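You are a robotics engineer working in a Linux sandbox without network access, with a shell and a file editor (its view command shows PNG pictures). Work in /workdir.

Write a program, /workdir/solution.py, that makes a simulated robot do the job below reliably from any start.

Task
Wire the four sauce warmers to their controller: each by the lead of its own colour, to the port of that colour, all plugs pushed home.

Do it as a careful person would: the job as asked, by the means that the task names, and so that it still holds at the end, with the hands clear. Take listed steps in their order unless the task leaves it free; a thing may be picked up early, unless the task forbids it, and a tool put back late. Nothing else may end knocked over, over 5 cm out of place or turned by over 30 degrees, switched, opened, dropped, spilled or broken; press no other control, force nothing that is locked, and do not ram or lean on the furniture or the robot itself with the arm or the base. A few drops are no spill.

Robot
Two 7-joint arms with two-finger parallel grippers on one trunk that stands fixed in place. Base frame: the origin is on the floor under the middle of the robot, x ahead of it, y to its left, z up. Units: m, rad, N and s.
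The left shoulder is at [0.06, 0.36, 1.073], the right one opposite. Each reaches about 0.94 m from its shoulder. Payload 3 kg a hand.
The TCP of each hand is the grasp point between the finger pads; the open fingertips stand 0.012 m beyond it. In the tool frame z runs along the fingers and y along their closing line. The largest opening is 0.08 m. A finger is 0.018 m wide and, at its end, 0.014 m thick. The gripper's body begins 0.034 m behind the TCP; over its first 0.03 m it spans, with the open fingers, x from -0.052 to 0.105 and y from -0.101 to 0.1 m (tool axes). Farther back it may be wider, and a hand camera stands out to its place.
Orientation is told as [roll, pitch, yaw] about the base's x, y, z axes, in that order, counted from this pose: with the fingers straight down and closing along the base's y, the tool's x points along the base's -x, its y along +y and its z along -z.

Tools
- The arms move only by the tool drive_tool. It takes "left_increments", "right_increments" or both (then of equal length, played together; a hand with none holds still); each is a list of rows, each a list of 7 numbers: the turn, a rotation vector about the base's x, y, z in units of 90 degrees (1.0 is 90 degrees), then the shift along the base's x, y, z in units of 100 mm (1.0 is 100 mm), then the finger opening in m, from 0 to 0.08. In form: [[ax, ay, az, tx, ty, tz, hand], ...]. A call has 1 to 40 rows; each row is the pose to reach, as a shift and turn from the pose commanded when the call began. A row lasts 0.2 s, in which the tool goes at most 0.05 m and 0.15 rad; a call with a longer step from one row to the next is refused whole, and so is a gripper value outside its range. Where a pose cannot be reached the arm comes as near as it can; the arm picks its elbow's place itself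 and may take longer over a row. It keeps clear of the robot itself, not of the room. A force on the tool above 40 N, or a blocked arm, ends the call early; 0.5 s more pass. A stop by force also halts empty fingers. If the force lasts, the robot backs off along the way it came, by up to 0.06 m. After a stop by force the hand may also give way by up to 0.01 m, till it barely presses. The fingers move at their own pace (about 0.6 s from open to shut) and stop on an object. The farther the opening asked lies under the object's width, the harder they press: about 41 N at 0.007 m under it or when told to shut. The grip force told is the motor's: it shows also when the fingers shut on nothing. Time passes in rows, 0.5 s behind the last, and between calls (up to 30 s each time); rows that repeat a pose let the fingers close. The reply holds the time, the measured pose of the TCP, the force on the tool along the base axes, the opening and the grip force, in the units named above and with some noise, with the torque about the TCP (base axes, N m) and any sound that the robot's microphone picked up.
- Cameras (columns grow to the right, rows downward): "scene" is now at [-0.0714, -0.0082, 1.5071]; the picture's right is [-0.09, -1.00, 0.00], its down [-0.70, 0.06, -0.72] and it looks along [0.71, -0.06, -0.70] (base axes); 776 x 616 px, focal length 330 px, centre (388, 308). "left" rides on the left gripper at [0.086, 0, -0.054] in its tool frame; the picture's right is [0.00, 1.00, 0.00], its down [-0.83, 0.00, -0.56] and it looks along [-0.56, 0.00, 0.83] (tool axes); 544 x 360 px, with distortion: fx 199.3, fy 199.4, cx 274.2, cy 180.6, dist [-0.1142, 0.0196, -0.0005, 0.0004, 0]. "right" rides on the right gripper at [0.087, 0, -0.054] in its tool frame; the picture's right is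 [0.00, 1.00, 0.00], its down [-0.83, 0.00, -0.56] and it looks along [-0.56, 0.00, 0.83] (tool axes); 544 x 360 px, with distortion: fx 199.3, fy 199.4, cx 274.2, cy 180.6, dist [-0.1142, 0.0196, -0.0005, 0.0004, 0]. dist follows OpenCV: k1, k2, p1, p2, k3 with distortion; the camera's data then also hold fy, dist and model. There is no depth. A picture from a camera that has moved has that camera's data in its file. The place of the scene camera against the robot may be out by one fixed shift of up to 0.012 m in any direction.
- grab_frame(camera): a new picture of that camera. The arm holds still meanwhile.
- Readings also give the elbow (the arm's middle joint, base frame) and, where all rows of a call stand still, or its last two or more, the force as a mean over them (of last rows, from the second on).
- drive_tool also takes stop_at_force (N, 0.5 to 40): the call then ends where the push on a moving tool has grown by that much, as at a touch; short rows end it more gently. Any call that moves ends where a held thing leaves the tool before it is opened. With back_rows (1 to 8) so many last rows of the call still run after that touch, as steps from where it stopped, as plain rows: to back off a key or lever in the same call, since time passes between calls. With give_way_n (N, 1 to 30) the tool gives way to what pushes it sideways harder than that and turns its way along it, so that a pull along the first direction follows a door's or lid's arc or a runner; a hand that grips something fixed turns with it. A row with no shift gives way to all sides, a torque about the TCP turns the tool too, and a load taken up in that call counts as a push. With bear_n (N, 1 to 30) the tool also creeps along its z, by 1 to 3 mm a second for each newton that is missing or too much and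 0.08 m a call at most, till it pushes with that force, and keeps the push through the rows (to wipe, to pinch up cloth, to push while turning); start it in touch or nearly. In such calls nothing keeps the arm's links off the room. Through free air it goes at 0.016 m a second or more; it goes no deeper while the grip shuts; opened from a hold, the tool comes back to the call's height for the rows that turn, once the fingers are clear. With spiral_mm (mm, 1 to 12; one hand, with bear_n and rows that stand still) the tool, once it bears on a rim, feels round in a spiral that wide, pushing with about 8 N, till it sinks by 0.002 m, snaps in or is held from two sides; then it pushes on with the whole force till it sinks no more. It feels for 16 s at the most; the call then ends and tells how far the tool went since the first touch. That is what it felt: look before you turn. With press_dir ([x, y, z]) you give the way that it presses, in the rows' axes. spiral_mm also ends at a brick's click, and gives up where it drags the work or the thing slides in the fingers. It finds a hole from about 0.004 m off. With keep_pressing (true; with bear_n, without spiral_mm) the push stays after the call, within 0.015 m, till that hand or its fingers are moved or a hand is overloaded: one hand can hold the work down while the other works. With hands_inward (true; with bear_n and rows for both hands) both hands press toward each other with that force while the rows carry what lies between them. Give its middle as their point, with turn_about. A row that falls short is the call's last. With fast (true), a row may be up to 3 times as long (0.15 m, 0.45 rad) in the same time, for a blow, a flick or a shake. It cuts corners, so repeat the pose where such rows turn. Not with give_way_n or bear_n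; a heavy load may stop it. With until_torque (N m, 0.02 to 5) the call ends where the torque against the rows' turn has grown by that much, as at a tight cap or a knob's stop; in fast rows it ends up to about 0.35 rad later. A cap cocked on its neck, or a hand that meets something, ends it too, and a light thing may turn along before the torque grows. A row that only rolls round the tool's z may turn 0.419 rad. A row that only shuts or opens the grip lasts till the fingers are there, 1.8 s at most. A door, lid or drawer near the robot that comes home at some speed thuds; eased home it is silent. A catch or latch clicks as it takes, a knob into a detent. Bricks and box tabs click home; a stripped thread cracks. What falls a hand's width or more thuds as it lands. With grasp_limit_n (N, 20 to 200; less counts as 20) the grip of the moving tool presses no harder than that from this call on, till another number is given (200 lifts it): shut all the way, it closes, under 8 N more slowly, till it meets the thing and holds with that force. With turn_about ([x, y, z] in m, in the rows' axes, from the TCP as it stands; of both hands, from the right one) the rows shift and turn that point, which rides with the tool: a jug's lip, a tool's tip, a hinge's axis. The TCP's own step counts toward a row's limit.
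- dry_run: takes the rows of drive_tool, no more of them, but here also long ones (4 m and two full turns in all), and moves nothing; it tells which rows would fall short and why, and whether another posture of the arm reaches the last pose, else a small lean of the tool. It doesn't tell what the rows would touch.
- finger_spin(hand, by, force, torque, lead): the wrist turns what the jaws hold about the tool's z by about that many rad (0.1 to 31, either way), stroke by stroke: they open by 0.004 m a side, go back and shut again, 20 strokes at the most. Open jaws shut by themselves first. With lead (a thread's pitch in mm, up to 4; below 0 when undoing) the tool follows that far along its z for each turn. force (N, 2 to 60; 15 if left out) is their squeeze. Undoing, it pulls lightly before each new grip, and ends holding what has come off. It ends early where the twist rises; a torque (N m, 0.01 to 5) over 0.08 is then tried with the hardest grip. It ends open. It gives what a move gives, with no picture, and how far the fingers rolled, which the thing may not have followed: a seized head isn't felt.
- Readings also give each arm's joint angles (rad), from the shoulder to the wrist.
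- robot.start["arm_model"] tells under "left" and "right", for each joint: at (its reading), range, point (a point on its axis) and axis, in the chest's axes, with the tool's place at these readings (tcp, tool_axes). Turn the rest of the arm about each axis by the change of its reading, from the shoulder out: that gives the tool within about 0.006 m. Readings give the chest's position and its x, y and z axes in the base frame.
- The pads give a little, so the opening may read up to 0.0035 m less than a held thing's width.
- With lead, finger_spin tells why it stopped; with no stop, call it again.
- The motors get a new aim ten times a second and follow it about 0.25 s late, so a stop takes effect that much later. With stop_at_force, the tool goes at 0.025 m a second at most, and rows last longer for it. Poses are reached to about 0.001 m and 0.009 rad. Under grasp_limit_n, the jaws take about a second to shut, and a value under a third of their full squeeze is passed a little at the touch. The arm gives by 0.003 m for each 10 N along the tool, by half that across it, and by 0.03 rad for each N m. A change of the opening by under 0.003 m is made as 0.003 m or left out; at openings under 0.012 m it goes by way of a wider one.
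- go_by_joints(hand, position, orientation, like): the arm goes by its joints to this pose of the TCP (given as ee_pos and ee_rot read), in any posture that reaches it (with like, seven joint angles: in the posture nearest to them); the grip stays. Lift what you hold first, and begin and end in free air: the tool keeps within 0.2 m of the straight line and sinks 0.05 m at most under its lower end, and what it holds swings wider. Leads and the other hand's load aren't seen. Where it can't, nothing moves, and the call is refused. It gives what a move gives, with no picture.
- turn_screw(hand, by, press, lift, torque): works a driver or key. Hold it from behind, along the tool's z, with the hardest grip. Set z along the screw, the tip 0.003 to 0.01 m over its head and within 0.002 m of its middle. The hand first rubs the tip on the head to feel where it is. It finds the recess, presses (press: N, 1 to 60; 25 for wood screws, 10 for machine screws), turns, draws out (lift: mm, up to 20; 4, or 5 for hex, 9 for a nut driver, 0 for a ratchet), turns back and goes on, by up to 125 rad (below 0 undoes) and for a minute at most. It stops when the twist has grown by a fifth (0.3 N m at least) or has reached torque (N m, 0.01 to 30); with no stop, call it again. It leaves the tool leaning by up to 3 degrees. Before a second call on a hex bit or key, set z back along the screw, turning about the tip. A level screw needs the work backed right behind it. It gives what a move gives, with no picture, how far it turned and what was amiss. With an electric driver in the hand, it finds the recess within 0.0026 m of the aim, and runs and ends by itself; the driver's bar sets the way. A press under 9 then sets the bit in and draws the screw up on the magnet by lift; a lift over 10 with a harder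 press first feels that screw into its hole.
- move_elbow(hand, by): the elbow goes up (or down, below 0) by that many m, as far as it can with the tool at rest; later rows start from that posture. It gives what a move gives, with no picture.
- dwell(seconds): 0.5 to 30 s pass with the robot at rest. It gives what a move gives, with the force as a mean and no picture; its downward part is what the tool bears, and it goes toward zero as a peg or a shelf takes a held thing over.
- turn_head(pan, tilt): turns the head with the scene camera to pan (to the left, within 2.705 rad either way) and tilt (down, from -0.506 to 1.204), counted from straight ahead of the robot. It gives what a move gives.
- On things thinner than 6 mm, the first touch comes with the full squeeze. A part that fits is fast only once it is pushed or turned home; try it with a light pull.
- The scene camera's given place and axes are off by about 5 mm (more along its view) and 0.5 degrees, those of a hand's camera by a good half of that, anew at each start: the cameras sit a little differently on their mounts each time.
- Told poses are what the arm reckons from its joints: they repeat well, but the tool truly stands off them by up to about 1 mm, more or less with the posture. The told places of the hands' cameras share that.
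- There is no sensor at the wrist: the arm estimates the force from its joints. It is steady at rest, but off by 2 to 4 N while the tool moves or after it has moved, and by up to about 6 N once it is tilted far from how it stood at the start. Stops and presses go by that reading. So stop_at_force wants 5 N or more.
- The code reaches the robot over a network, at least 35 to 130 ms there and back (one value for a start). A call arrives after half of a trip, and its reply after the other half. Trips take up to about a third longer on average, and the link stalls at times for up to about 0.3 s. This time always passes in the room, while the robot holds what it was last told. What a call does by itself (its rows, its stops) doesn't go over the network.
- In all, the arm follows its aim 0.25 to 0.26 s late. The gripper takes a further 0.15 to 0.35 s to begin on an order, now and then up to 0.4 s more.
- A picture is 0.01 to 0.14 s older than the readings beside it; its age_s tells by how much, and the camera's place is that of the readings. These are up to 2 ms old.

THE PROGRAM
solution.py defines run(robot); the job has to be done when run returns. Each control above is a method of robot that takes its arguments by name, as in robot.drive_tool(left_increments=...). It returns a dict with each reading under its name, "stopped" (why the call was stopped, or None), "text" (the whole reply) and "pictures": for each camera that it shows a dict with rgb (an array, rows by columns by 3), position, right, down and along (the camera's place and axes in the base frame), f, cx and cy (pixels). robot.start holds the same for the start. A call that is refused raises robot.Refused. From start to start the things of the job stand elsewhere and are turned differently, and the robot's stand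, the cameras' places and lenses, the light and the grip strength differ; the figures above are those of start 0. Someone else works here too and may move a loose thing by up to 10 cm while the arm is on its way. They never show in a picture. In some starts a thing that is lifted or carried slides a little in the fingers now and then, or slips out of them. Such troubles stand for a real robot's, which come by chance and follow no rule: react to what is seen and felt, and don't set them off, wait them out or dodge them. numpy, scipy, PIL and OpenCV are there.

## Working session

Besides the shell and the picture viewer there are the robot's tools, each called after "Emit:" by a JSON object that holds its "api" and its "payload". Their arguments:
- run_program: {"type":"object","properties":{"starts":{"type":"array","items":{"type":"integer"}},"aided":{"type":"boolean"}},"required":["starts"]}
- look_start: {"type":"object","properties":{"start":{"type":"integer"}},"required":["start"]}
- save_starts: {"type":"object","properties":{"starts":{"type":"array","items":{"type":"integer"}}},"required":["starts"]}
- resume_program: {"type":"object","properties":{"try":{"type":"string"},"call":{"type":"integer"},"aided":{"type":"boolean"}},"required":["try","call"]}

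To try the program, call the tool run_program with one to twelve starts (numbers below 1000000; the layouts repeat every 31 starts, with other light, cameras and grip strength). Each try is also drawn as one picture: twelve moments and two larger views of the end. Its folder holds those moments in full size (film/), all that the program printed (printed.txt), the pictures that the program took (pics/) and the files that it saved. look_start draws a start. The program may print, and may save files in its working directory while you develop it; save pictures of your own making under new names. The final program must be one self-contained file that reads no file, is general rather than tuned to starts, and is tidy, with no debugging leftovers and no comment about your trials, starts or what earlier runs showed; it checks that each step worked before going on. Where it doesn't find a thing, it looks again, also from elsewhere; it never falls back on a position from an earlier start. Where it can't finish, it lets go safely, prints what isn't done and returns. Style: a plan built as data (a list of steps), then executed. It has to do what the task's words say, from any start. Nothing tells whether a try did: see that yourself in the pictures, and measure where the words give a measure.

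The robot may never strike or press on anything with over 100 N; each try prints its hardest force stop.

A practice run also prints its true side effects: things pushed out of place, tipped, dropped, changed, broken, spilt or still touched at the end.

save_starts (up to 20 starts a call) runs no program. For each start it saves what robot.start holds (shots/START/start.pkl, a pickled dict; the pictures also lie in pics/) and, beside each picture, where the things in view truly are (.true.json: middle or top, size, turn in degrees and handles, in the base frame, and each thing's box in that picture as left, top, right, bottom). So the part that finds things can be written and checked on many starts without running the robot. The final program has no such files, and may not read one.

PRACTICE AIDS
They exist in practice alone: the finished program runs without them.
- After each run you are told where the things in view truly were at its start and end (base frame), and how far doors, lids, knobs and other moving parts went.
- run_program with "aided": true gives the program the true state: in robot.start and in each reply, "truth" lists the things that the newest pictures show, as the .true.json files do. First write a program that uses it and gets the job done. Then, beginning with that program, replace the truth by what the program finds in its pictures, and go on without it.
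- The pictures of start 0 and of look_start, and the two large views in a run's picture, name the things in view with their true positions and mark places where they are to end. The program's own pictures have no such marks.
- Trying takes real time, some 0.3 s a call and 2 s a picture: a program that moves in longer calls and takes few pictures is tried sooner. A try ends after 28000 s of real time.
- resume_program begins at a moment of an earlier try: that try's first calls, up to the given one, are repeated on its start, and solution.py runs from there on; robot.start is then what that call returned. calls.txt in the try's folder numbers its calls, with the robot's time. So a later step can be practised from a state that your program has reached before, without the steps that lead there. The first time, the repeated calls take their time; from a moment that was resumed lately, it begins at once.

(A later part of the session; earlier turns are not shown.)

View /workdir/dev/a.png

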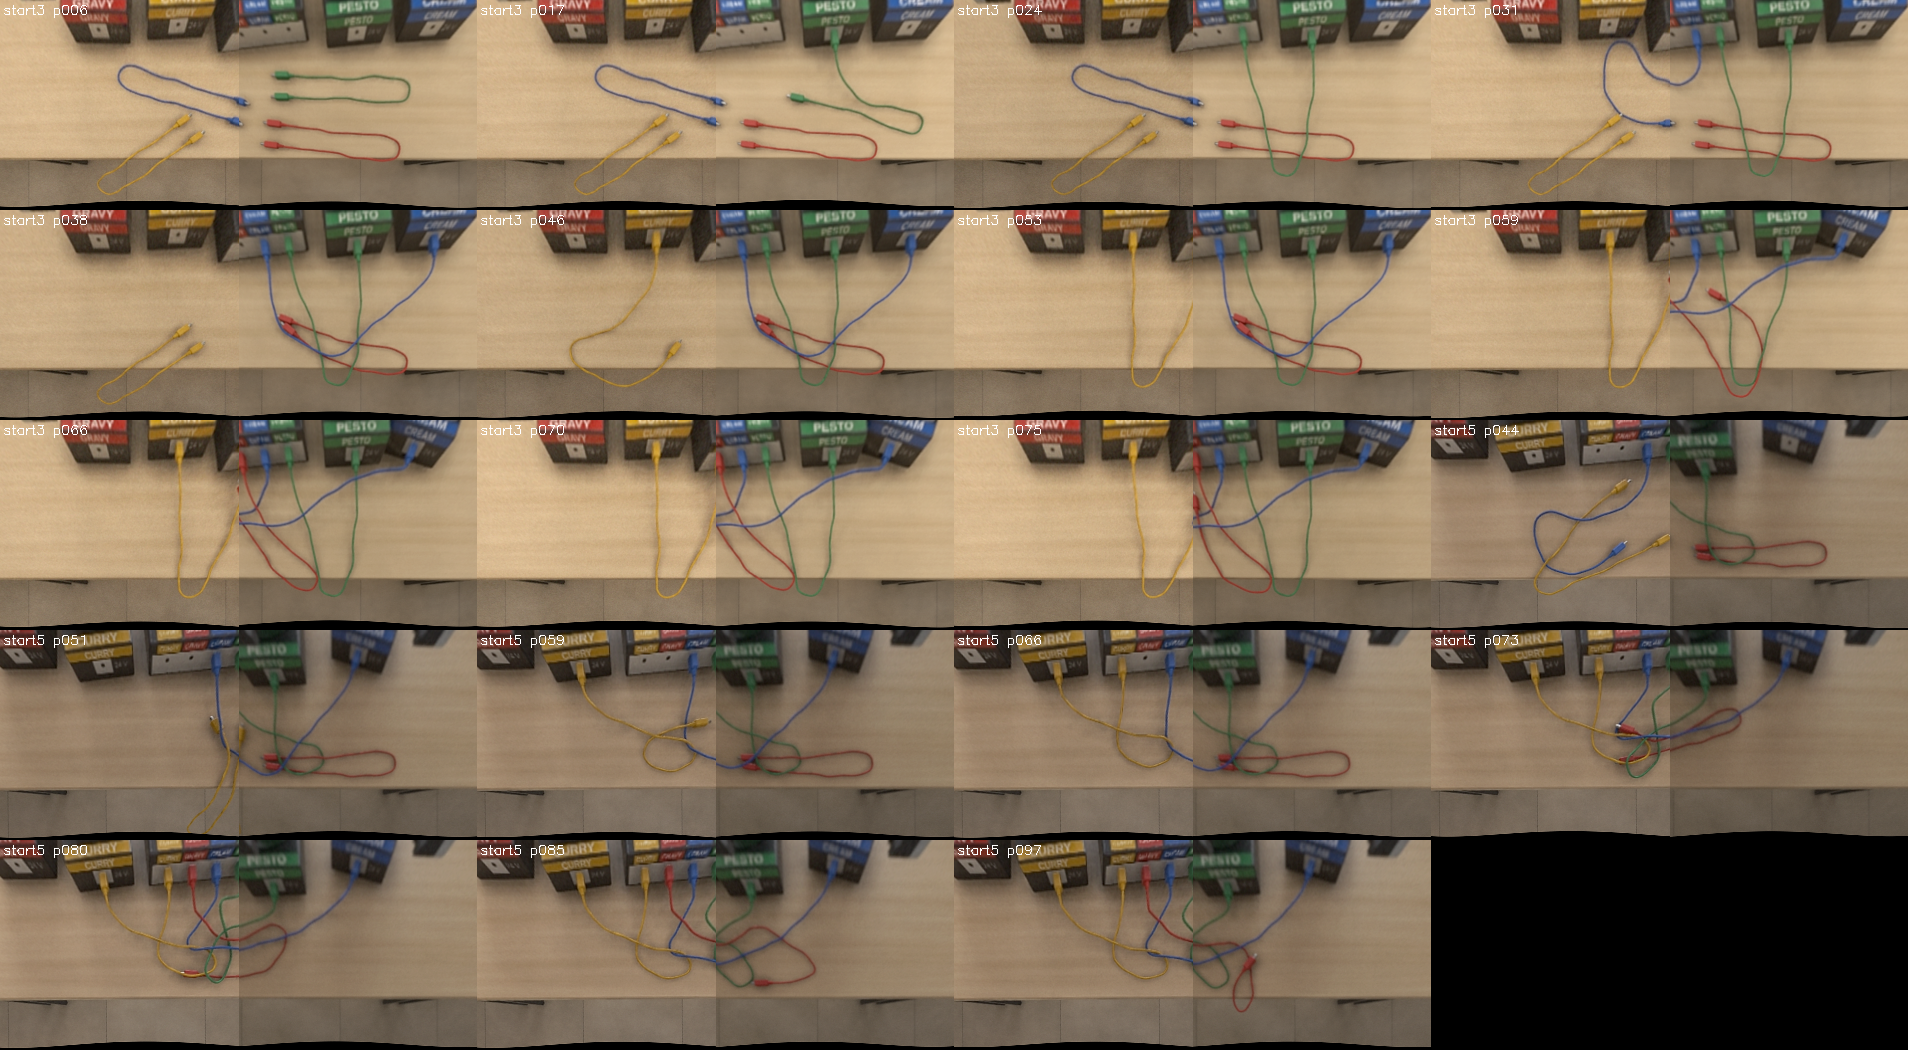

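```bash
cd /workdir/dev && cat t_replay.py; sed -n 1,30p t_held_data.py; ls ../runs/014_start11 ../runs/013_start7 ../runs/011_start15 ../runs/009_start28 | head -70 | tr '\n' ' '; grep -n "class View" -A62 p1_vision.py
```

```text
# rebuild a Bench from a run's pictures
from t_common import *
for _f in ('p4_arm','p5_bench'): exec(compile(open(f'/workdir/dev/{_f}.py').read(),_f,'exec'))
def note(*a): pass
def G(a): return f"G(a{a.along*1000:.0f} u{a.turn:.2f} t{a.tilt:.2f} r{a.roll:.2f} c{a.clearance*1000:.0f} s{a.entry*1000:.0f})"
def PL(p): return f"{p.colour}{np.round(p.origin[:2]*1000)} y{math.degrees(p.yaw):.0f}"
def pic(run,n): return rd(glob.glob(f'/workdir/runs/{run}/p{n:03d}_*')[0])
def view_of(run,n): return mkview(pic(run,n),eyes_of('/workdir/runs/'+run))
def bench_of(run,ns,filled=()):
    b=Bench(); V=[view_of(run,n) for n in ns]; s=int(run.split('start')[1])%31
    b.boxes=full_layout(s)[0]
    for n in (CONTROLLER,*COLOURS): b.update_box(n,V,(.6,1.05,-.65,.65))
    b.filled={Socket(*f) for f in filled}; b.edge=find_table_edge(V,.74); b.update_plugs(V)
    return b
# collect held-plug pictures with truth
from t_common import *
import re,os
out=[]
for run in sorted(glob.glob('/workdir/runs/01[2-9]_start*')+glob.glob('/workdir/runs/0[2-9]*_start*')):
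    fs=sorted(glob.glob(run+'/p[0-9]*.pkl'))
    if len(fs)<7: continue
    s=int(run.split('start')[1])
    D=[rd(f) for f in fs[:12]]
    eyes={}
    for h in HANDS:
        mine=[d for d in D if d['cam']==h]
        e=Eye({**mine[0],'pictures':{h:mine[0]['pictures'][h]}},h); eyes[h]=e
        m=calibrate_mount([mkview(d,eyes) for d in mine[:2]])
        if m is not None: e.mount=m
        e.cast=measure_cast(mkview(mine[2],eyes),.74)
    pickle.dump({h:(e.told_mount,e.mount,e.cast) for h,e in eyes.items()},open(run+'/eyes.pkl','wb'))
    for f in fs:
        d=rd(f); h=d['cam']
        if h=='scene' or not .0105<d[h+'_opening']<.0135 or not d.get('truth'): continue
        tool=told_tool(d,h)
        P=[t for t in d['truth'] if 'plug' in t['name'] and np.linalg.norm(A(t['centre'])-tool[:3,3])<.02]
        if P: out.append((f,P[0]))
pickle.dump(out,open('held.pkl','wb')); print(len(out))
../runs/009_start28: calls.txt film film.png p001_over_left.pkl p002_over_right.pkl p003_cal_left.pkl p004_cal_right.pkl p005_cal_left.pkl p006_cal_right.pkl p007_cal_left.pkl p008_cal_right.pkl p009_s_scene.pkl p010_far_gravy_left.pkl p011_side_gravy_left.pkl p012_near_gravy_left.pkl p013_far_curry_left.pkl p014_side_curry_left.pkl p015_near_curry_left.pkl p016_far_warmer_left.pkl p017_side_warmer_left.pkl p018_near_warmer_left.pkl p019_plughigh_left.pkl p020_plugmid_left.pkl p021_pluglow_left.pkl p022_far_cream_right.pkl p023_side_cream_right.pkl p024_near_cream_right.pkl p025_far_pesto_right.pkl p026_side_pesto_right.pkl p027_near_pesto_right.pkl p028_far_warmer_right.pkl p029_side_warmer_right.pkl p030_near_warmer_right.pkl p031_plughigh_right.pkl p032_plugmid_right.pkl p033_pluglow_right.pkl pics printed.txt solution.py  ../runs/011_start15: calls.txt film film.png log.txt p001__right.pkl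 p002_press_right.pkl p003_pulled_right.pkl p004_after_right.pkl p005_press_right.pkl p006_pulled_right.pkl p007_after_right.pkl p008_after_left.pkl p009_down_left.pkl p010_pulled_left.pkl p011_after_left.pkl p012_down_left.pkl p013_pulled_left.pkl p014_after_left.pkl pics printed.txt solution.py  ../runs/013_start7: calls.txt eyes.pkl film film.png log.txt 24:class View:
25-    """One picture of a hand camera, with maps of what each pixel shows."""
26-
27-    def __init__(self, picture, eye, opening):
28-        self.picture, self.eye, self.opening = picture, eye, opening
29-        self.tool = picture_frame(picture) @ np.linalg.inv(eye.told_mount)
30-        self.camera = self.tool @ eye.mount
31-        rgb = cv2.GaussianBlur(picture["rgb"].astype(np.float32), (0, 0), 0.6)
32-        logs = np.log(rgb + 5.0)
33-        self.chroma = logs[..., :2] - logs[..., 1:]
34-        self.maps = {"light": np.log(rgb.mean(2) + 10.0)}
35-        for colour in COLOURS:
36-            self.maps[colour] = self.likeness(colour, WOOD * (0.4 if colour == "blue" else 1.0), 0.25, 0.75)
37-            self.maps[colour + " lead"] = self.likeness(colour, WOOD, 0.15, 0.45)
38-        self.maps["any"] = np.max([self.maps[colour] for colour in COLOURS], axis=0)
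39-        self.clear = self.past_the_hand()
40-
41-    def likeness(self, colour, plain, least, full):
42-        """How much each pixel is of this colour rather than of the plain one, 0 to 1."""
43-        way = COLOURS[colour] - plain
44-        off = self.chroma - (self.eye.cast + plain).astype(np.float32)
45-        along = off @ way / (way @ way)
46-        across = np.abs(off @ [way[1], -way[0]]) / (way @ way)
47-        pure = ramp(across / np.maximum(along, 0.3), 0.9, 0.55)
48-        return (ramp(along, least, full) * pure).astype(np.float32)
49-
50-    def past_the_hand(self):
51-        """1 where the view isn't blocked by the camera's own hand."""
52-        clear = np.ones(self.chroma.shape[:2], np.float32)
53-        half = self.opening / 2
54-        for side in (1, -1):
55-            pad = grid([-0.0095, 0.0095], side * (half + np.array([0.0, 0.0135])), [-0.008, 0.0095])
56-            root = grid([-0.011, 0.011], side * (half + np.array([0.008, 0.028])), [-0.026, -0.04])
57-            neck = grid([-0.010, 0.010], side * (half + np.array([0.005, 0.0145])), [-0.007])
58-            for part in (pad, np.vstack([neck, root])):
59-                self.blank(clear, carry(self.tool, part))
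60-        rim = self.project(carry(self.tool, grid([0.016], np.linspace(-0.11, 0.11, 23), [-0.030])))
61-        width, height = clear.shape[::-1]
62-        body = np.vstack([[0, rim[0, 1]], rim, [width, rim[-1, 1]], [width, height], [0, height]])
63-        cv2.fillPoly(clear, [np.round(body).astype(np.int32)], 0.0)
64-        return clear
65-
66-    def blank(self, mask, corners):
67-        """Zero a mask where a convex solid covers the picture."""
68-        corners = corners[(corners - self.camera[:3, 3]) @ self.camera[:3, 2] > 0.02]
69-        if len(corners) > 2:
70-            halfway = (corners[:, None] + corners).reshape(-1, 3) / 2
71-            pixels = np.clip(self.project(halfway), -2000, 2000).astype(np.float32)
72-            cv2.fillConvexPoly(mask, np.round(cv2.convexHull(pixels)).astype(np.int32), 0.0)
73-
74-    def without(self, solids):
75-        """The same view with these convex solids masked out."""
76-        view = copy.copy(self)
77-        view.clear = self.clear.copy()
78-        for corners in solids:
79-            self.blank(view.clear, corners)
80-        return view
81-
82-    def seen_from(self, tool):
83-        """The same view, as if the tool had stood in this frame."""
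84-        view = copy.copy(self)
85-        view.tool, view.camera = tool, tool @ self.eye.mount
86-        return view
```

```bash
cd /workdir/dev && wc -l p*.py x_*.py && cat p0_head.py && cat p3_space.py
```

```text
  121 p0_head.py
  428 p1_vision.py
  163 p2_plugs.py
  171 p3_space.py
  158 p4_arm.py
  296 p5_bench.py
  520 p6_job.py
   26 x_log.py
   29 x_tail.py
 1912 total
"""Wire four sauce warmers to their controller, each by the lead of its own colour.

The hand cameras are first calibrated on the robot's own fingertips. The boxes and
plugs are then found by fitting their shapes to the pictures. The plan is a list of
steps, one for each socket: fetch a plug of its colour, push it home, check the seat.
"""
import collections
import contextlib
import copy
import functools
import itertools
import math
from dataclasses import dataclass, field, replace

import cv2
import numpy as np
from scipy.optimize import least_squares
from scipy.spatial.transform import Rotation

HANDS = ("left", "right")
SIDE = {"left": 1, "right": -1}
UP = np.array([0.0, 0.0, 1.0])
CONTROLLER = "controller"      # the warmers go by their colours

# Sizes of the things, in metres.
BENCH_HEIGHT = 0.74            # first guess for the search; then measured by touch
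SOCKET_HEIGHT = 0.0342         # over the table
BASE_HEIGHT = 0.062            # of the controller, and of a warmer without its pot
WARMER_SIZE = 0.13, 0.115      # depth and width
CONTROLLER_SIZE = 0.12, 0.2
POT_SETBACK = 0.077            # of the pot's axis behind the warmer's front
POT = (0.043, 0.12), (0.012, 0.137)   # radius and top of the pot and of its knob
PORT_PITCH = 0.0444
PLUG_HALF_WIDTH = 0.0065
PLUG_HALF_LENGTH = 0.0135      # of the square body
PLUG_TIP = 0.0235              # from the middle of the body
PLUG_TAIL = 0.0245
PLUG_ROUNDING = 0.002
PIN_LENGTH = PLUG_TIP - PLUG_HALF_LENGTH
LEAD_LENGTH = 0.51
LEAD_RADIUS = 0.002
TRACE_STEP = 0.004             # between the spots at which a lead is traced
EDGE_MARGIN = 0.03             # a plug nearer to the table's edge isn't safe from falling
APRON = 0.085                  # how far behind a plugged-in plug its lead comes down to the table

# The hand.
FINGERTIP = 0.012              # beyond the TCP
FINGER_GAP = 0.022             # opening that goes round a plug
SHOULDER = np.array([0.06, 0.36, 1.073])
TILT = 0.3                     # at work; keeps the gripper's body back from the pots
TWIST = 0.28                   # from one end of a stroke to the other, in working a plug in
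STIFFNESS = 3500.0             # of the arm, in newtons a metre
TRAVEL_HEIGHT = 0.17           # of the TCP over the table; clears the pots
CARRY_HEIGHTS = 0.098, 0.115, 0.135, TRAVEL_HEIGHT   # the lower, the less the rest of the lead stirs

# Turns of the hand against a plug, and its leans as (tilt, roll), that a grasp may have.
GRASP_TURNS = [spin + turn for spin in (0.0, math.pi) for turn in (0.0, 0.22, -0.22, 0.45, -0.45)]
GRASP_LEANS = [(tilt, roll) for tilt in (TILT, 0.15, 0.0) for roll in (0.0, 0.12, -0.12, 0.23, -0.23, 0.33, -0.33)]

# Where along a covered plug the open fingers may come down, to slide up to its body from there.
GRASP_ENTRIES = -0.024, -0.034, -0.046, 0.036, 0.048

# Shifts of the places from which the hands look over the table: ahead, outward, up.
VANTAGE_SHIFTS = (0.0, 0.0, 0.0), (0.02, 0.2, 0.0), (-0.05, 0.09, -0.04), (0.04, -0.07, -0.05)

# Colours as (log red/green, log green/blue).
WOOD = np.array([0.18, 0.27])
COLOURS = {
    "green": np.array([-0.50, 0.42]),
    "blue": np.array([-0.37, -0.50]),
    "yellow": np.array([0.32, 1.15]),
    "red": np.array([1.00, 0.20]),
}


# ---------------------------------------------------------------- geometry

def heading(yaw):
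    return np.array([math.cos(yaw), math.sin(yaw), 0.0])


def leftward(yaw):
    return heading(yaw + math.pi / 2)


def wrap(angle):
    return (angle + math.pi) % (2 * math.pi) - math.pi


def turned(order, angles):
    return Rotation.from_euler(order, angles).as_matrix()


def frame(axes, origin):
    matrix = np.eye(4)
    matrix[:3, :3], matrix[:3, 3] = axes, origin
    return matrix


def carry(matrix, points):
    """Points given in a frame, as seen from outside it."""
    return np.asarray(points) @ matrix[:3, :3].T + matrix[:3, 3]


def grid(*axes):
    return np.array(list(itertools.product(*axes)), float)


def ramp(values, low, high):
    return np.clip((values - low) / (high - low), 0.0, 1.0)


FINGERS_DOWN = np.diag([-1.0, 1.0, -1.0])


def told_tool(readings, hand):
    """The tool's frame from a set of readings."""
    axes = turned("xyz", readings[hand + "_ee_rot"]) @ FINGERS_DOWN
    return frame(axes, readings[hand + "_ee_pos"])




# ---------------------------------------------------------------- room for the hand

@dataclass(frozen=True)
class Pose:
    """A pose of the tool. Tilt swings the fingers ahead; roll turns it about the heading."""
    position: np.ndarray
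    yaw: float
    tilt: float = TILT
    roll: float = 0.0

    @property
    def place(self):
        return frame(turned("ZXY", [self.yaw, self.roll, -self.tilt]) @ FINGERS_DOWN, self.position)

    def shifted(self, ahead=0.0, left=0.0, up=0.0):
        shift = ahead * heading(self.yaw) + left * leftward(self.yaw) + up * UP
        return replace(self, position=self.position + shift)

    def at_height(self, z):
        return self.shifted(up=z - self.position[2])

    def steps_to(self, goal, stride, turn=0.13):
        """Evenly spaced poses up to the goal."""
        first, last = (np.array([*pose.position, pose.yaw, pose.tilt, pose.roll]) for pose in (self, goal))
        change = last - first
        count = math.ceil(max(np.linalg.norm(change[:3]) / stride, np.linalg.norm(change[3:]) / turn, 1))
        return [Pose(state[:3], *state[3:]) for state in np.linspace(first, last, count + 1)[1:]]


def hand_points():
    """Points over the gripper's body, its camera and the wrist, in the tool frame."""
    points = [grid([0.075, 0.093, 0.11], [-0.02, 0.0, 0.02], [-0.04, -0.06, -0.08])]
    for y in np.linspace(-0.102, 0.102, 21):
        front = np.interp(abs(y), [0.018, 0.102], [-0.052, -0.021])
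        back = np.interp(abs(y), [0.03, 0.102], [0.032, 0.021])
        points.append(grid(np.linspace(front, back, 5), [y], [-0.034]))
        points.append(grid([front, back], [y], [-0.055, -0.075, -0.1]))
    for angle in np.arange(12) * math.pi / 6:
        points.append(grid([0.05 * math.cos(angle)], [0.05 * math.sin(angle)], [-0.11, -0.14]))
    return np.vstack(points)


HAND_POINTS = hand_points()


@functools.lru_cache(maxsize=64)
def finger_points(opening):
    """Points over both fingers, in the tool frame."""
    tips = grid([-0.009, 0.009], opening / 2 + np.array([0.0, 0.014]), [FINGERTIP, 0.006, 0.0, -0.01])
    roots = grid([-0.011, 0.011], [opening / 2 + 0.027], [-0.024])
    one = np.vstack([tips, roots])
    return np.vstack([one, one * [1, -1, 1]])


def hand_at(poses, opening):
    """Points over the whole hand at each of these poses, in the base frame."""
    points = np.vstack([HAND_POINTS, finger_points(opening)])
    return np.array([carry(pose.place, points) for pose in poses])


def outside_by(excess):
    """Distance from a solid, given how far points lie beyond each of its bounds."""
    return np.linalg.norm(np.maximum(excess, 0), axis=-1) + np.minimum(excess.max(-1), 0)


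def distance_from_box(box, points):
    local = carry(np.linalg.inv(box.place), points) + SOCKET_HEIGHT * UP
    depth, width = WARMER_SIZE if box.is_warmer else CONTROLLER_SIZE
    half = np.array([depth, width, BASE_HEIGHT]) / 2
    distance = outside_by(np.abs(local - half * [1, 0, 1]) - half)
    if box.is_warmer:
        from_axis = np.hypot(local[..., 0] - POT_SETBACK, local[..., 1])
        for radius, top in POT:
            distance = np.minimum(distance, outside_by(np.stack([from_axis - radius, local[..., 2] - top], -1)))
    return distance


def distance_from_plug(plug, points):
    local = carry(np.linalg.inv(plug.place), points)
    return outside_by(np.abs(local) - [PLUG_TIP, PLUG_HALF_WIDTH, PLUG_HALF_WIDTH])


def plug_corners(plug):
    """Corner points round a plug, in the base frame."""
    return carry(plug.place, grid([-PLUG_TAIL, PLUG_TIP], [-0.008, 0.008], [-0.008, 0.008]))


def plug_body(plug):
    """The corners of a plug's square body, with a margin for blur."""
    return carry(plug.place, grid([-0.016, 0.016], [-0.009, 0.009], [-0.0065, 0.0075]))


def box_outlines(box):
    """Corner points of each convex part of a box, in the base frame."""
    depth, width = WARMER_SIZE if box.is_warmer else CONTROLLER_SIZE
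    parts = [grid([0, depth], [-width / 2, width / 2], [0.004, BASE_HEIGHT])]
    if box.is_warmer:
        (radius, top), _ = POT
        ring = [heading(angle) * (radius + 0.004) + [POT_SETBACK, 0, 0] for angle in np.arange(12) * math.pi / 6]
        parts.append(np.vstack([ring + BASE_HEIGHT * UP, ring + top * UP]))
    return [carry(box.place, part - SOCKET_HEIGHT * UP) for part in parts]


def footprint(box):
    """Points over the middle of a box's base, in the base frame."""
    depth, width = WARMER_SIZE if box.is_warmer else CONTROLLER_SIZE
    return carry(box.place, grid(depth * np.linspace(0.1, 0.9, 5), width * np.linspace(-0.4, 0.4, 5), [0.0]))


@dataclass(frozen=True)
class Grasp:
    """A way to take a plug or a lead off the table."""
    along: float = 0.0          # where the fingers meet it, from its middle toward the pin
    turn: float = 0.0           # of the hand against it; it swings into line as the fingers shut
    tilt: float = TILT
    roll: float = 0.0
    clearance: float = 0.001    # of the fingertips over what it lies on
    entry: float = 0.0          # how far along from there they come down, to push a covering lead off

    @property
    def kind(self):
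        return "sliding" if self.entry else "direct"

    @property
    def opening(self):
        return FINGER_GAP * (1 + abs(math.tan(self.turn)))

    @property
    def backward(self):
        return math.cos(self.turn) < 0

    @property
    def reach(self):
        """How far beyond the TCP the plug's axis comes to lie."""
        place = Pose(np.zeros(3), 0.0, self.tilt, self.roll).place
        lowest = carry(place, finger_points(self.opening))[:, 2].min()
        return (self.clearance - PLUG_HALF_WIDTH - lowest) / -place[2, 2]

    def pose(self, plug):
        pose = Pose(plug.origin + self.along * heading(plug.yaw), plug.yaw + self.turn, self.tilt, self.roll)
        return replace(pose, position=pose.position - self.reach * pose.place[:3, 2])

    def entry_pose(self, plug):
        return replace(self, along=self.along + self.entry).pose(plug)


@dataclass(frozen=True)
class Hold:
    """How a plug sits in the fingers."""
    colour: str
    offset: np.ndarray          # of its middle from the TCP: ahead, left, up
    tilt: float                 # of the tool when the plug is level
    backward: bool = False      # the pin points at the camera
    sure: bool = True           # the plug can't have moved since it was last seen

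    def pose(self, plug, roll=0.0):
        """The pose that brings the held plug to where this one is."""
        yaw = plug.yaw + math.pi * self.backward
        return Pose(plug.origin - turned("ZX", [yaw, roll]) @ self.offset, yaw, self.tilt, roll)

    def plug(self, pose):
        """Where the held plug is at a pose of the hand."""
        origin = pose.position + turned("ZX", [pose.yaw, pose.roll]) @ self.offset
        return Plug(self.colour, origin, pose.yaw + math.pi * self.backward)


def plain_hold(colour):
    """The hold that the plain grasp gives."""
    return Hold(colour, Grasp().reach * np.array([math.sin(TILT), 0.0, -math.cos(TILT)]), TILT)
```

```bash
cd /workdir/dev && cat p4_arm.py p5_bench.py
```

```text
# ---------------------------------------------------------------- arms

class Trouble(Exception):
    """Something didn't go as planned; the robot has to look again."""


class Arm:
    """One arm with its gripper and its camera."""

    def __init__(self, robot, hand):
        self.robot, self.hand, self.side = robot, hand, SIDE[hand]
        self.eye = Eye(robot.start, hand)
        self.pose = Pose(np.zeros(3), 0.0)
        self.read(robot.start)
        self.asked_opening = min(self.opening, 0.08)
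        self.hold = None            # how it holds a plug, if it does
        self.rest_joints = None     # its posture when it first stood at rest

    def read(self, reply):
        tool = told_tool(reply, self.hand)
        yaw, roll, pitch = Rotation.from_matrix(tool[:3, :3] @ FINGERS_DOWN).as_euler("ZXY")
        self.pose = Pose(tool[:3, 3], self.pose.yaw + wrap(yaw - self.pose.yaw), -pitch, roll)
        self.opening = reply[self.hand + "_opening"]
        self.force = np.array(reply[self.hand + "_wrist_force"])
        self.joints = np.array(reply[self.hand + "_joint angles"])

    def unwound(self, pose):
        """The same pose, with the count of turns that suits the wrist."""
        middle = -0.87 * self.side
        return replace(pose, yaw=middle + wrap(pose.yaw - middle))

    def spare_reach(self, pose):
        """Roughly how much farther the arm could stretch at this pose; below zero it falls short."""
        if abs(self.unwound(pose).yaw + 0.87 * self.side) > 2.9:
            return -1.0
        along = pose.place[:3, 2]
        wrist = pose.position - 0.207 * along - SHOULDER * [1, self.side, 1]
        return 0.712 - math.hypot(wrist @ along, np.linalg.norm(np.cross(wrist, along)) - 0.088)

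    def within_reach(self, pose):
        """The pose, drawn toward the shoulder as far as it has to be."""
        inward = (SHOULDER * [1, self.side, 1] - pose.position) * [1, 1, 0]
        nearer = [replace(pose, position=pose.position + share * inward) for share in np.arange(0, 0.4, 0.01)]
        return next((pose for pose in nearer if self.spare_reach(pose) > 0.01), pose)

    def can_follow(self, corners):
        """Whether the arm could go through these poses from where it is."""
        try:
            reply = self.robot.dry_run(**self.rows(self.path(corners, 0.3, 0.8)))
        except self.robot.Refused:
            return False
        return f"{self.hand} hand would fall short" not in reply

    def path(self, corners, stride, turn=0.13):
        """Poses along straight legs from the present pose through these."""
        corners = [self.unwound(pose) for pose in corners]
        legs = zip([self.pose, *corners], corners)
        return [pose for start, goal in legs for pose in start.steps_to(goal, stride, turn)]

    def rows(self, poses):
        """The increments that lead from the present pose through these."""
        start = self.pose.place
        rows = []
        for pose in poses:
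            turn = Rotation.from_matrix(pose.place[:3, :3] @ start[:3, :3].T).as_rotvec() / (math.pi / 2)
            shift = (pose.position - self.pose.position) / 0.1
            rows.append([float(value) for value in (*turn, *shift, self.asked_opening)])
        return {self.hand + "_increments": rows}

    def drive(self, poses, **options):
        try:
            reply = self.robot.drive_tool(**self.rows(poses), **options)
        except self.robot.Refused as refusal:
            raise Trouble(f"a move of the {self.hand} arm was refused: {refusal}")
        self.read(reply)
        return reply

    def follow(self, goal, stride, **options):
        """Move straight to a pose. Returns why the arm was stopped, if it was."""
        goal = self.unwound(goal)
        while True:
            poses = self.path([goal], stride)
            batch = poses[:20]
            stopped = self.drive(batch, **options)["stopped"]
            if stopped:
                return stopped
            if np.linalg.norm(self.pose.position - batch[-1].position) > 0.008 or abs(self.pose.yaw - batch[-1].yaw) > 0.08:
                raise Trouble(f"the {self.hand} arm fell short")
            if len(batch) == len(poses):
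                return None

    def go(self, goal, stride=0.04):
        """Move through free air."""
        stopped = self.follow(goal, stride)
        if stopped:
            raise Trouble(f"the {self.hand} arm was stopped: {stopped}")

    def feel(self, goal, force=8.0, enough=0.001):
        """Move gently toward a pose till something is touched. Returns how far off it still is.

        The force reading jumps at times, so a stop counts only if the hand gets no farther.
        """
        off = math.inf
        for _ in range(6):
            stopped = self.follow(goal, 0.004, stop_at_force=force)
            before, off = off, np.linalg.norm(goal.position - self.pose.position)
            if not stopped or off < enough or before - off < 0.002 or np.linalg.norm(self.force) > 10:
                break
        return off

    def haul(self, goal):
        """Move with a lead in tow, and slacken it if it catches on something."""
        start = self.pose
        for _ in range(8):
            before = self.pose.place
            stopped = self.follow(goal, 0.02, stop_at_force=10.0)
            if self.hold and self.opening < 0.009:
                raise Trouble(f"the {self.hold.colour} plug slipped out of the fingers")
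            if not stopped:
                return
            note('haul stop', self.force, self.opening)
            if np.linalg.norm(self.force) > 9 or np.abs(self.pose.place - before).max() < 0.003:
                break
        self.go(self.pose.steps_to(start, 0.03, 0.3)[0], 0.02)
        raise Trouble(f"the {self.hand} hand or its lead is caught")

    def nudge(self, shift):
        """Shift the aim as it stands, and let the arm settle."""
        return self.drive([replace(self.pose, position=self.pose.position + shift)] * 2)

    def twist(self, hold, shift, angles):
        """Shift the aim likewise, while rolling to and fro about the held plug's axis."""
        plug, corners = hold.plug(self.pose), []
        strokes = round(2 * TWIST / np.ptp(angles))
        for count, angle in enumerate([*angles * strokes, 0.0]):
            pose = hold.pose(replace(plug, origin=plug.origin + shift * (1.0 if count else 0.5)), self.pose.roll + angle)
            corners += [replace(pose, tilt=self.pose.tilt)] * 2
        return self.drive(self.path(corners, 0.01, 0.145))

    def grip(self, opening):
        self.asked_opening = opening
        self.drive([self.pose] * 2)

    def straighten(self):
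        """At the resting place, undo any drift of the arm's posture."""
        if self.rest_joints is None:
            self.rest_joints = self.joints
        elif np.abs(self.joints - self.rest_joints).max() > 0.6:
            note('straighten', self.joints, self.rest_joints)
            with contextlib.suppress(self.robot.Refused):
                self.read(self.robot.go_by_joints(hand=self.hand, position=self.pose.position.tolist(),
                                                  orientation=[0.0, 0.0, 0.0], like=self.rest_joints.tolist()))

    def look(self):
        picture = self.robot.grab_frame(camera=self.hand)["pictures"][self.hand]
        return View(picture, self.eye, self.opening)


# ---------------------------------------------------------------- the table

@dataclass(frozen=True)
class Socket:
    box: str
    colour: str

    def __str__(self):
        return f"the {self.colour} port" if self.box == CONTROLLER else f"the {self.colour} warmer"

    @property
    def partner(self):
        """The socket for the other end of the lead."""
        return Socket(self.colour if self.box == CONTROLLER else CONTROLLER, self.colour)


class Bench:
    """What is known of the things on the table, and where that leaves room for a hand."""

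    def __init__(self):
        self.table_z = BENCH_HEIGHT
        self.edge = None            # two points on the table's near edge
        self.boxes = {}
        self.loose = []             # plugs that lie on the table
        self.filled = set()         # sockets with a plug in them
        self.felt_home = set()      # those of them where it was felt to go home
        self.home = set()           # those where it is seen to be home
        self.views = []             # the latest ones, with the boxes masked out

    def at_height(self, point, height):
        return np.array([point[0], point[1], self.table_z + height])

    def from_edge(self, point):
        """How far a point lies in from the table's near edge."""
        right, left = self.edge
        return point[0] - np.interp(point[1], [right[1], left[1]], [right[0], left[0]])

    def plug_at(self, socket, gap=0.0):
        """A plug in line with a socket, a gap short of being home."""
        box = self.boxes[socket.box]
        origin = box.socket(socket.colour) - heading(box.yaw) * (PLUG_HALF_LENGTH + gap)
        return Plug(socket.colour, origin, box.yaw)

    def sockets_for(self, colour):
        """A lead's two sockets. First comes the one toward which the lead trails from its loose plugs."""
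        port, warmer = Socket(CONTROLLER, colour), Socket(colour, colour)
        pointing = sum(heading(plug.yaw) @ self.onward(port) for plug in self.loose if plug.colour == colour)
        return (port, warmer) if pointing >= 0 else (warmer, port)

    def onward(self, socket):
        """The way along the table from a socket to its partner."""
        return np.array([0.0, np.sign(self.plug_at(socket.partner).origin[1] - self.plug_at(socket).origin[1]), 0.0])

    def plugs_for(self, socket):
        """The loose plugs for a socket. First comes the one that gets there without crossing the other."""
        plugs = [plug for plug in self.loose if plug.colour == socket.colour and self.from_edge(plug.origin) > -0.005]
        return sorted(plugs, key=lambda plug: plug.origin @ self.onward(socket) - self.from_edge(plug.origin))

    def apron(self, socket):
        """Points on the table under a plugged-in plug and the part of its lead that stands in the air."""
        plug = self.plug_at(socket)
        return self.at_height(plug.origin, PLUG_HALF_WIDTH) - np.outer(np.linspace(0, APRON, 9), heading(plug.yaw))

    def course(self, socket, plug):
        """Points along which the lead will roughly lie once this plug is in the socket."""
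        apron = self.apron(socket)
        return np.vstack([apron, np.linspace(apron[-1], plug.origin - 0.18 * heading(plug.yaw), 25)])

    def in_the_way(self, socket, plug):
        """The loose plugs that would be covered, or pushed off the table, if this one went into the socket."""
        def endangered(other):
            if other.colour != plug.colour:
                return distance_from_plug(other, self.apron(socket)).min() < 0.015
            return (distance_from_plug(other, self.course(socket, plug)).min() < 0.025
                    or self.from_edge(other.origin) < EDGE_MARGIN)

        return [other for other in self.others(plug) if self.from_edge(other.origin) > -0.005 and endangered(other)]

    def loose_count(self, colour):
        return 2 - sum(socket.colour == colour for socket in self.filled)

    def others(self, plug):
        return [other for other in self.loose
                if other.colour != plug.colour or np.linalg.norm(other.origin - plug.origin) > 0.012]

    # -------- taking in pictures

    def table_only(self, view):
        """The view without the boxes and the plugs that stick in them."""
        solids = [part for box in self.boxes.values() for part in box_outlines(box)]
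        return view.without(solids + [plug_corners(self.plug_at(socket)) for socket in self.filled])

    def update_box(self, name, views, area=None, tolerance=0.0):
        """Find a box again where it was, else in the area. Tells whether it was seen.

        A place that is known is kept unless the new one differs by more than the tolerance.
        """
        known = self.boxes.get(name)
        found = self.refit(known, views) if known else []
        if area and not found:
            neighbours = [box for other, box in self.boxes.items() if other != name]
            found = [box for box in find_boxes(views, name, area, self.table_z)
                     if all(distance_from_box(other, footprint(box)).min() > 0 for other in neighbours)]
        if found and not known:
            self.boxes[name] = found[0]
        elif found and np.linalg.norm(footprint(found[0])[:5] - footprint(known)[:5], axis=1).max() > tolerance:
            note('box', name, known, '->', found[0])
            self.boxes[name] = replace(found[0], colours=known.colours)
        return bool(found)

    def refit(self, box, views):
        """The box where it was, or pushed a little back, if the views show it there."""
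        for back in (0.0, 0.007, 0.014):
            origin = self.at_height(box.origin + back * heading(box.yaw), SOCKET_HEIGHT)
            fitted, agreeing = fit_box(views, replace(box, origin=origin), height_doubt=0.001)
            if agreeing > 0.5:
                return [fitted]
        return []

    def update_plugs(self, views):
        """Find all loose plugs in front of the boxes."""
        self.views = [self.table_only(view) for view in views]
        fronts = np.array([box.origin for box in self.boxes.values()])
        area = (min(point[0] for point in self.edge) - 0.01, fronts[:, 0].max() + 0.03,
                fronts[:, 1].min() - 0.25, fronts[:, 1].max() + 0.25)
        self.loose = []
        for colour in COLOURS:
            if self.loose_count(colour):
                self.loose += find_plugs(self.views, colour, area, self.table_z)[:self.loose_count(colour)]

    def update_boxes_near(self, view, point):
        for name, box in list(self.boxes.items()):
            if distance_from_box(box, point) < 0.16:
                self.update_box(name, [view], tolerance=0.003)

    def update_near(self, view, point):
        """Take in a close view of the things round a point."""
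        self.update_boxes_near(view, point)
        view = self.table_only(view)
        self.views.append(view)
        self.loose = [plug for plug in self.loose if np.linalg.norm(plug.origin - point) > 0.085]
        for colour in COLOURS:
            for plug in find_plugs([view], colour, around(point, 0.1), self.table_z)[:self.loose_count(colour)]:
                self.loose = self.others(plug) + [plug]

    # -------- room and clutter

    def room(self, poses, opening, apart_from=None):
        """The least distance of the hand from the boxes and from the plugs that stick in them."""
        points = hand_at(poses, opening)
        gaps = [distance_from_box(box, points).min() for box in self.boxes.values()
                if min(np.linalg.norm(box.origin - pose.position) for pose in poses) < 0.35]
        gaps += [distance_from_plug(self.plug_at(socket, way), points + sag * UP).min()
                 for socket in self.filled - {apart_from} for way, sag in ((0.0, 0.0), (0.035, 0.008))]
        return min([points[:, :len(HAND_POINTS), 2].min() - self.table_z - 0.003, *gaps])

    def room_from_loose(self, poses, opening, plug):
        """The least distance of the hand from the loose plugs other than this one."""
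        points = hand_at(poses, opening).reshape(-1, 3)
        return min((distance_from_plug(other, points).min() for other in self.others(plug)), default=1.0)

    def covered(self, place, xs, ys, height, colours=tuple(COLOURS), views=None):
        """The share of a patch that leads cover. It is given in the frame of a plug or a spot."""
        points = carry(frame(turned("z", place.yaw), self.at_height(place.origin, height)), grid(xs, ys, [0.0]))
        return seen_leads(views or self.views, colours, points).mean()

    def finger_clutter(self, plug, grasp, views=None):
        """How far leads cover the table under the left and the right finger and on their way in."""
        spot = Plug(plug.colour, plug.origin + grasp.along * heading(plug.yaw), plug.yaw + grasp.turn)
        xs, ys = np.linspace(-0.01, 0.01, 9), np.linspace(0.008, grasp.opening / 2 + 0.015, 9)
        return [self.covered(spot, xs, side * ys, LEAD_RADIUS, views=views) for side in (1, -1)]

    # -------- choosing how to take hold

    def grasps_for(self, plug, penalties):
        """The ways of taking a plug that leave room for the hand, as (cost, grasp)."""
        views = [self.views[-1].without([plug_body(plug)])]
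        foreign = [colour for colour in COLOURS if colour != plug.colour]
        width = np.linspace(-0.005, 0.005, 5)
        options = []
        for along, turn in grid([0.0, -0.005, -0.01, 0.005, 0.01], GRASP_TURNS):
            beside = self.finger_clutter(plug, Grasp(along, turn), views)
            across = self.covered(plug, np.linspace(along - 0.01, PLUG_TIP, 15), width,
                                  2 * PLUG_HALF_WIDTH + LEAD_RADIUS, foreign, self.views[-1:])
            cost = 35 * abs(along) + 0.6 * (along > 0) + 25 * across
            options += [(cost + 10 * sum(beside), Grasp(along, turn)),
                        (cost + 0.2 + sum(beside) + 2 * min(beside), Grasp(along, turn, clearance=0.005))]
        for entry, turn in grid(GRASP_ENTRIES, [0.0, math.pi]):
            clutter = (sum(self.finger_clutter(plug, Grasp(entry, turn), views))
                       + self.covered(plug, entry + np.linspace(-0.01, 0.01, 9), width, LEAD_RADIUS, foreign, views))
            options.append((1.5 + 10 * abs(entry) + 6 * clutter, Grasp(0.0, turn, entry=entry)))
        options = [(cost + penalties[grasp.kind] + abs(math.sin(grasp.turn)) + grasp.backward * (0.3 if grasp.entry else 1)
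                    + (TILT - tilt) + 1.5 * abs(roll), replace(grasp, tilt=tilt, roll=roll))
                   for cost, grasp in options for tilt, roll in GRASP_LEANS]
        return self.with_room(plug, options)

    def with_room(self, plug, options):
        """The cheaper of these grasps that leave room for the hand; little room costs more."""
        kept, best = [], math.inf
        for cost, grasp in sorted(options, key=lambda option: option[0]):
            if cost > best + 1.5:
                break
            if grasp.reach > 0.0155:
                continue
            poses = [grasp.pose(plug), grasp.entry_pose(plug)] if grasp.entry else [grasp.pose(plug)]
            room = min(self.room(poses, grasp.opening), self.room_from_loose(poses, grasp.opening, plug) + 0.002)
            if room > 0.002:
                kept.append((cost + 150 * max(0.0, 0.006 - room), grasp))
                best = min(best, kept[-1][0])
        return kept

    def pinches_for(self, spots):
        """The ways of pinching a lead at one of its spots, as (cost, pose, spot's index)."""
        options = []
        for index, spot in list(enumerate(spots))[3:-2:2]:
            if self.from_edge(spot.origin) > 0.012:
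                grasps = [Grasp(0.0, turn, 0.0, 0.0, -0.001) for turn in GRASP_TURNS]
                costs = [abs(math.sin(grasp.turn)) + 0.2 * abs(wrap(spot.yaw + grasp.turn)) + 0.03 * abs(index - 6)
                         + 15 * sum(self.finger_clutter(spot, grasp)) for grasp in grasps]
                lying = replace(spot, colour=None, origin=self.at_height(spot.origin, PLUG_HALF_WIDTH))
                options += [(cost, grasp.pose(lying), index) for cost, grasp in self.with_room(lying, zip(costs, grasps))]
        return options

    def rake_for(self, plug):
        """Where shut fingers come down behind a plug to draw it into the open."""
        box = min(self.boxes.values(), key=lambda box: distance_from_box(box, plug.origin))
        fingers, options = finger_points(0.0), []
        for turn, along, tilt, roll in grid([0.0, 0.25, -0.25, 0.5, -0.5], [-0.011, -0.02, 0.0],
                                            [TILT, 0.38], [0.0, 0.17, -0.17, 0.34, -0.34]):
            pose = Pose(plug.origin + along * heading(plug.yaw), box.yaw + turn, tilt, roll)
            pose = pose.shifted(0.01, up=self.table_z + 0.003 - carry(pose.place, fingers)[:, 2].min())
            while distance_from_plug(plug, carry(pose.place, fingers)).min() < 0.0025:
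                pose = pose.shifted(0.001)
            room = min(self.room([pose], 0.0), self.room_from_loose([pose], 0.0, plug) + 0.002)
            slant = abs(math.cos(plug.yaw - pose.yaw))
            cost = (0.4 * abs(turn) + 0.7 * slant + 15 * abs(along + 0.011) + 2 * (tilt - TILT) + abs(roll)
                    + 200 * max(0.0, 0.004 - room))
            options.append((cost, pose))
        return min(options, key=lambda option: option[0])[1]

    # -------- choosing where to go

    def exposure(self, plug, course=()):
        """How badly a plug would lie: near the edge, the boxes, other plugs, or leads that stand in the air."""
        leads = np.vstack([np.zeros((1, 3)), *course, *(self.apron(socket) for socket in self.filled)])
        track = plug.origin - np.outer([0.0, 0.04, 0.08], heading(plug.yaw))
        from_plugs = min((distance_from_plug(other, track).min() for other in self.loose), default=1.0)
        from_boxes = min(distance_from_box(box, plug.origin) for box in self.boxes.values())
        return (2 * max(0.0, 0.07 - self.from_edge(plug.origin)) + 2 * max(0.0, 0.07 - from_boxes)
                + 4 * max(0.0, 0.04 - from_plugs) + 8 * max(0.0, 0.035 - distance_from_plug(plug, leads).min()))

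    def clutter(self, plug):
        """How far leads cover the table under and beside a place for a plug."""
        xs = np.linspace(-0.024, 0.024, 13)
        return (self.covered(plug, xs, np.linspace(-0.008, 0.008, 5), LEAD_RADIUS)
                + self.covered(plug, xs, np.linspace(-0.03, 0.03, 16), LEAD_RADIUS))

    def free_places(self, plug, suits, course=()):
        """Places to move a plug to that suit the caller, the best first. Going pin first is best."""
        line, yaw = self.boxes[CONTROLLER].origin[0], np.clip(wrap(plug.yaw), -1.6, 1.6)
        places = []
        for x, y, turn in grid(line - np.arange(0.06, 0.25, 0.013), plug.origin[1] + np.linspace(-0.3, 0.3, 41),
                               [0.0, 0.5, -0.5, 1.0, -1.0, 1.5, -1.5]):
            place = Plug(plug.colour, self.at_height((x, y), PLUG_HALF_WIDTH), yaw + turn)
            if self.from_edge(place.origin) > 0.04 and math.cos(place.yaw) > -0.2 and suits(place):
                shift = (place.origin - plug.origin) * [1, 1, 0]
                places.append((0.6 * np.linalg.norm(shift) + max(0.0, -shift @ heading(plug.yaw)) + 0.03 * abs(turn)
                               + self.exposure(place, course), place))
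        likely = sorted(places, key=lambda place: place[0])[:500]
        return [place for _, place in sorted(likely, key=lambda place: place[0] + self.clutter(place[1]))]

    def tow_goals(self, pose, end, trailing, colour):
        """Poses to draw a pinched lead to, the best first. A length of it trails toward a point."""
        anchors = [self.plug_at(socket).origin for socket in self.filled if socket.colour == colour]
        goals = []
        for way, angle in grid([0.05, 0.08, 0.12, 0.16, 0.21], np.arange(24) * math.pi / 12):
            goal = replace(pose, position=pose.position + way * heading(angle))
            back = (end - goal.position) * [1, 1, 0]
            drawn = np.linalg.norm(back) - trailing
            plug = Plug(colour, self.at_height(end - drawn * back / np.linalg.norm(back), PLUG_HALF_WIDTH),
                        math.atan2(back[1], back[0]))
            if (self.from_edge(goal.position) > 0.02 and self.room(pose.steps_to(goal, 0.03), FINGER_GAP) > 0.002
                    and all(np.linalg.norm(goal.position - anchor) < LEAD_LENGTH - trailing - 0.02 for anchor in anchors)):
                goals.append((0.3 * way + (self.exposure(plug) + self.clutter(plug) if drawn > 0.035 else 2 - 5 * drawn), goal))
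        return [goal for _, goal in sorted(goals, key=lambda goal: goal[0])]

    def approach_for(self, socket, hold):
        """The best way in at a socket, as (room, roll about the plug, gap to come down at)."""
        options = []
        for roll, gap in grid(np.linspace(-0.6, 0.6, 13), [0.024, 0.016]):
            last, first = (hold.pose(self.plug_at(socket, way), roll) for way in (0.0, gap))
            room = self.room([last, first, first.shifted(up=0.025), first.shifted(up=0.055)], 2 * PLUG_HALF_WIDTH, socket)
            options.append((abs(roll) - 10 * gap + 200 * max(0.0, 0.003 - room), room, roll, gap))
        return min(options)[1:]
```

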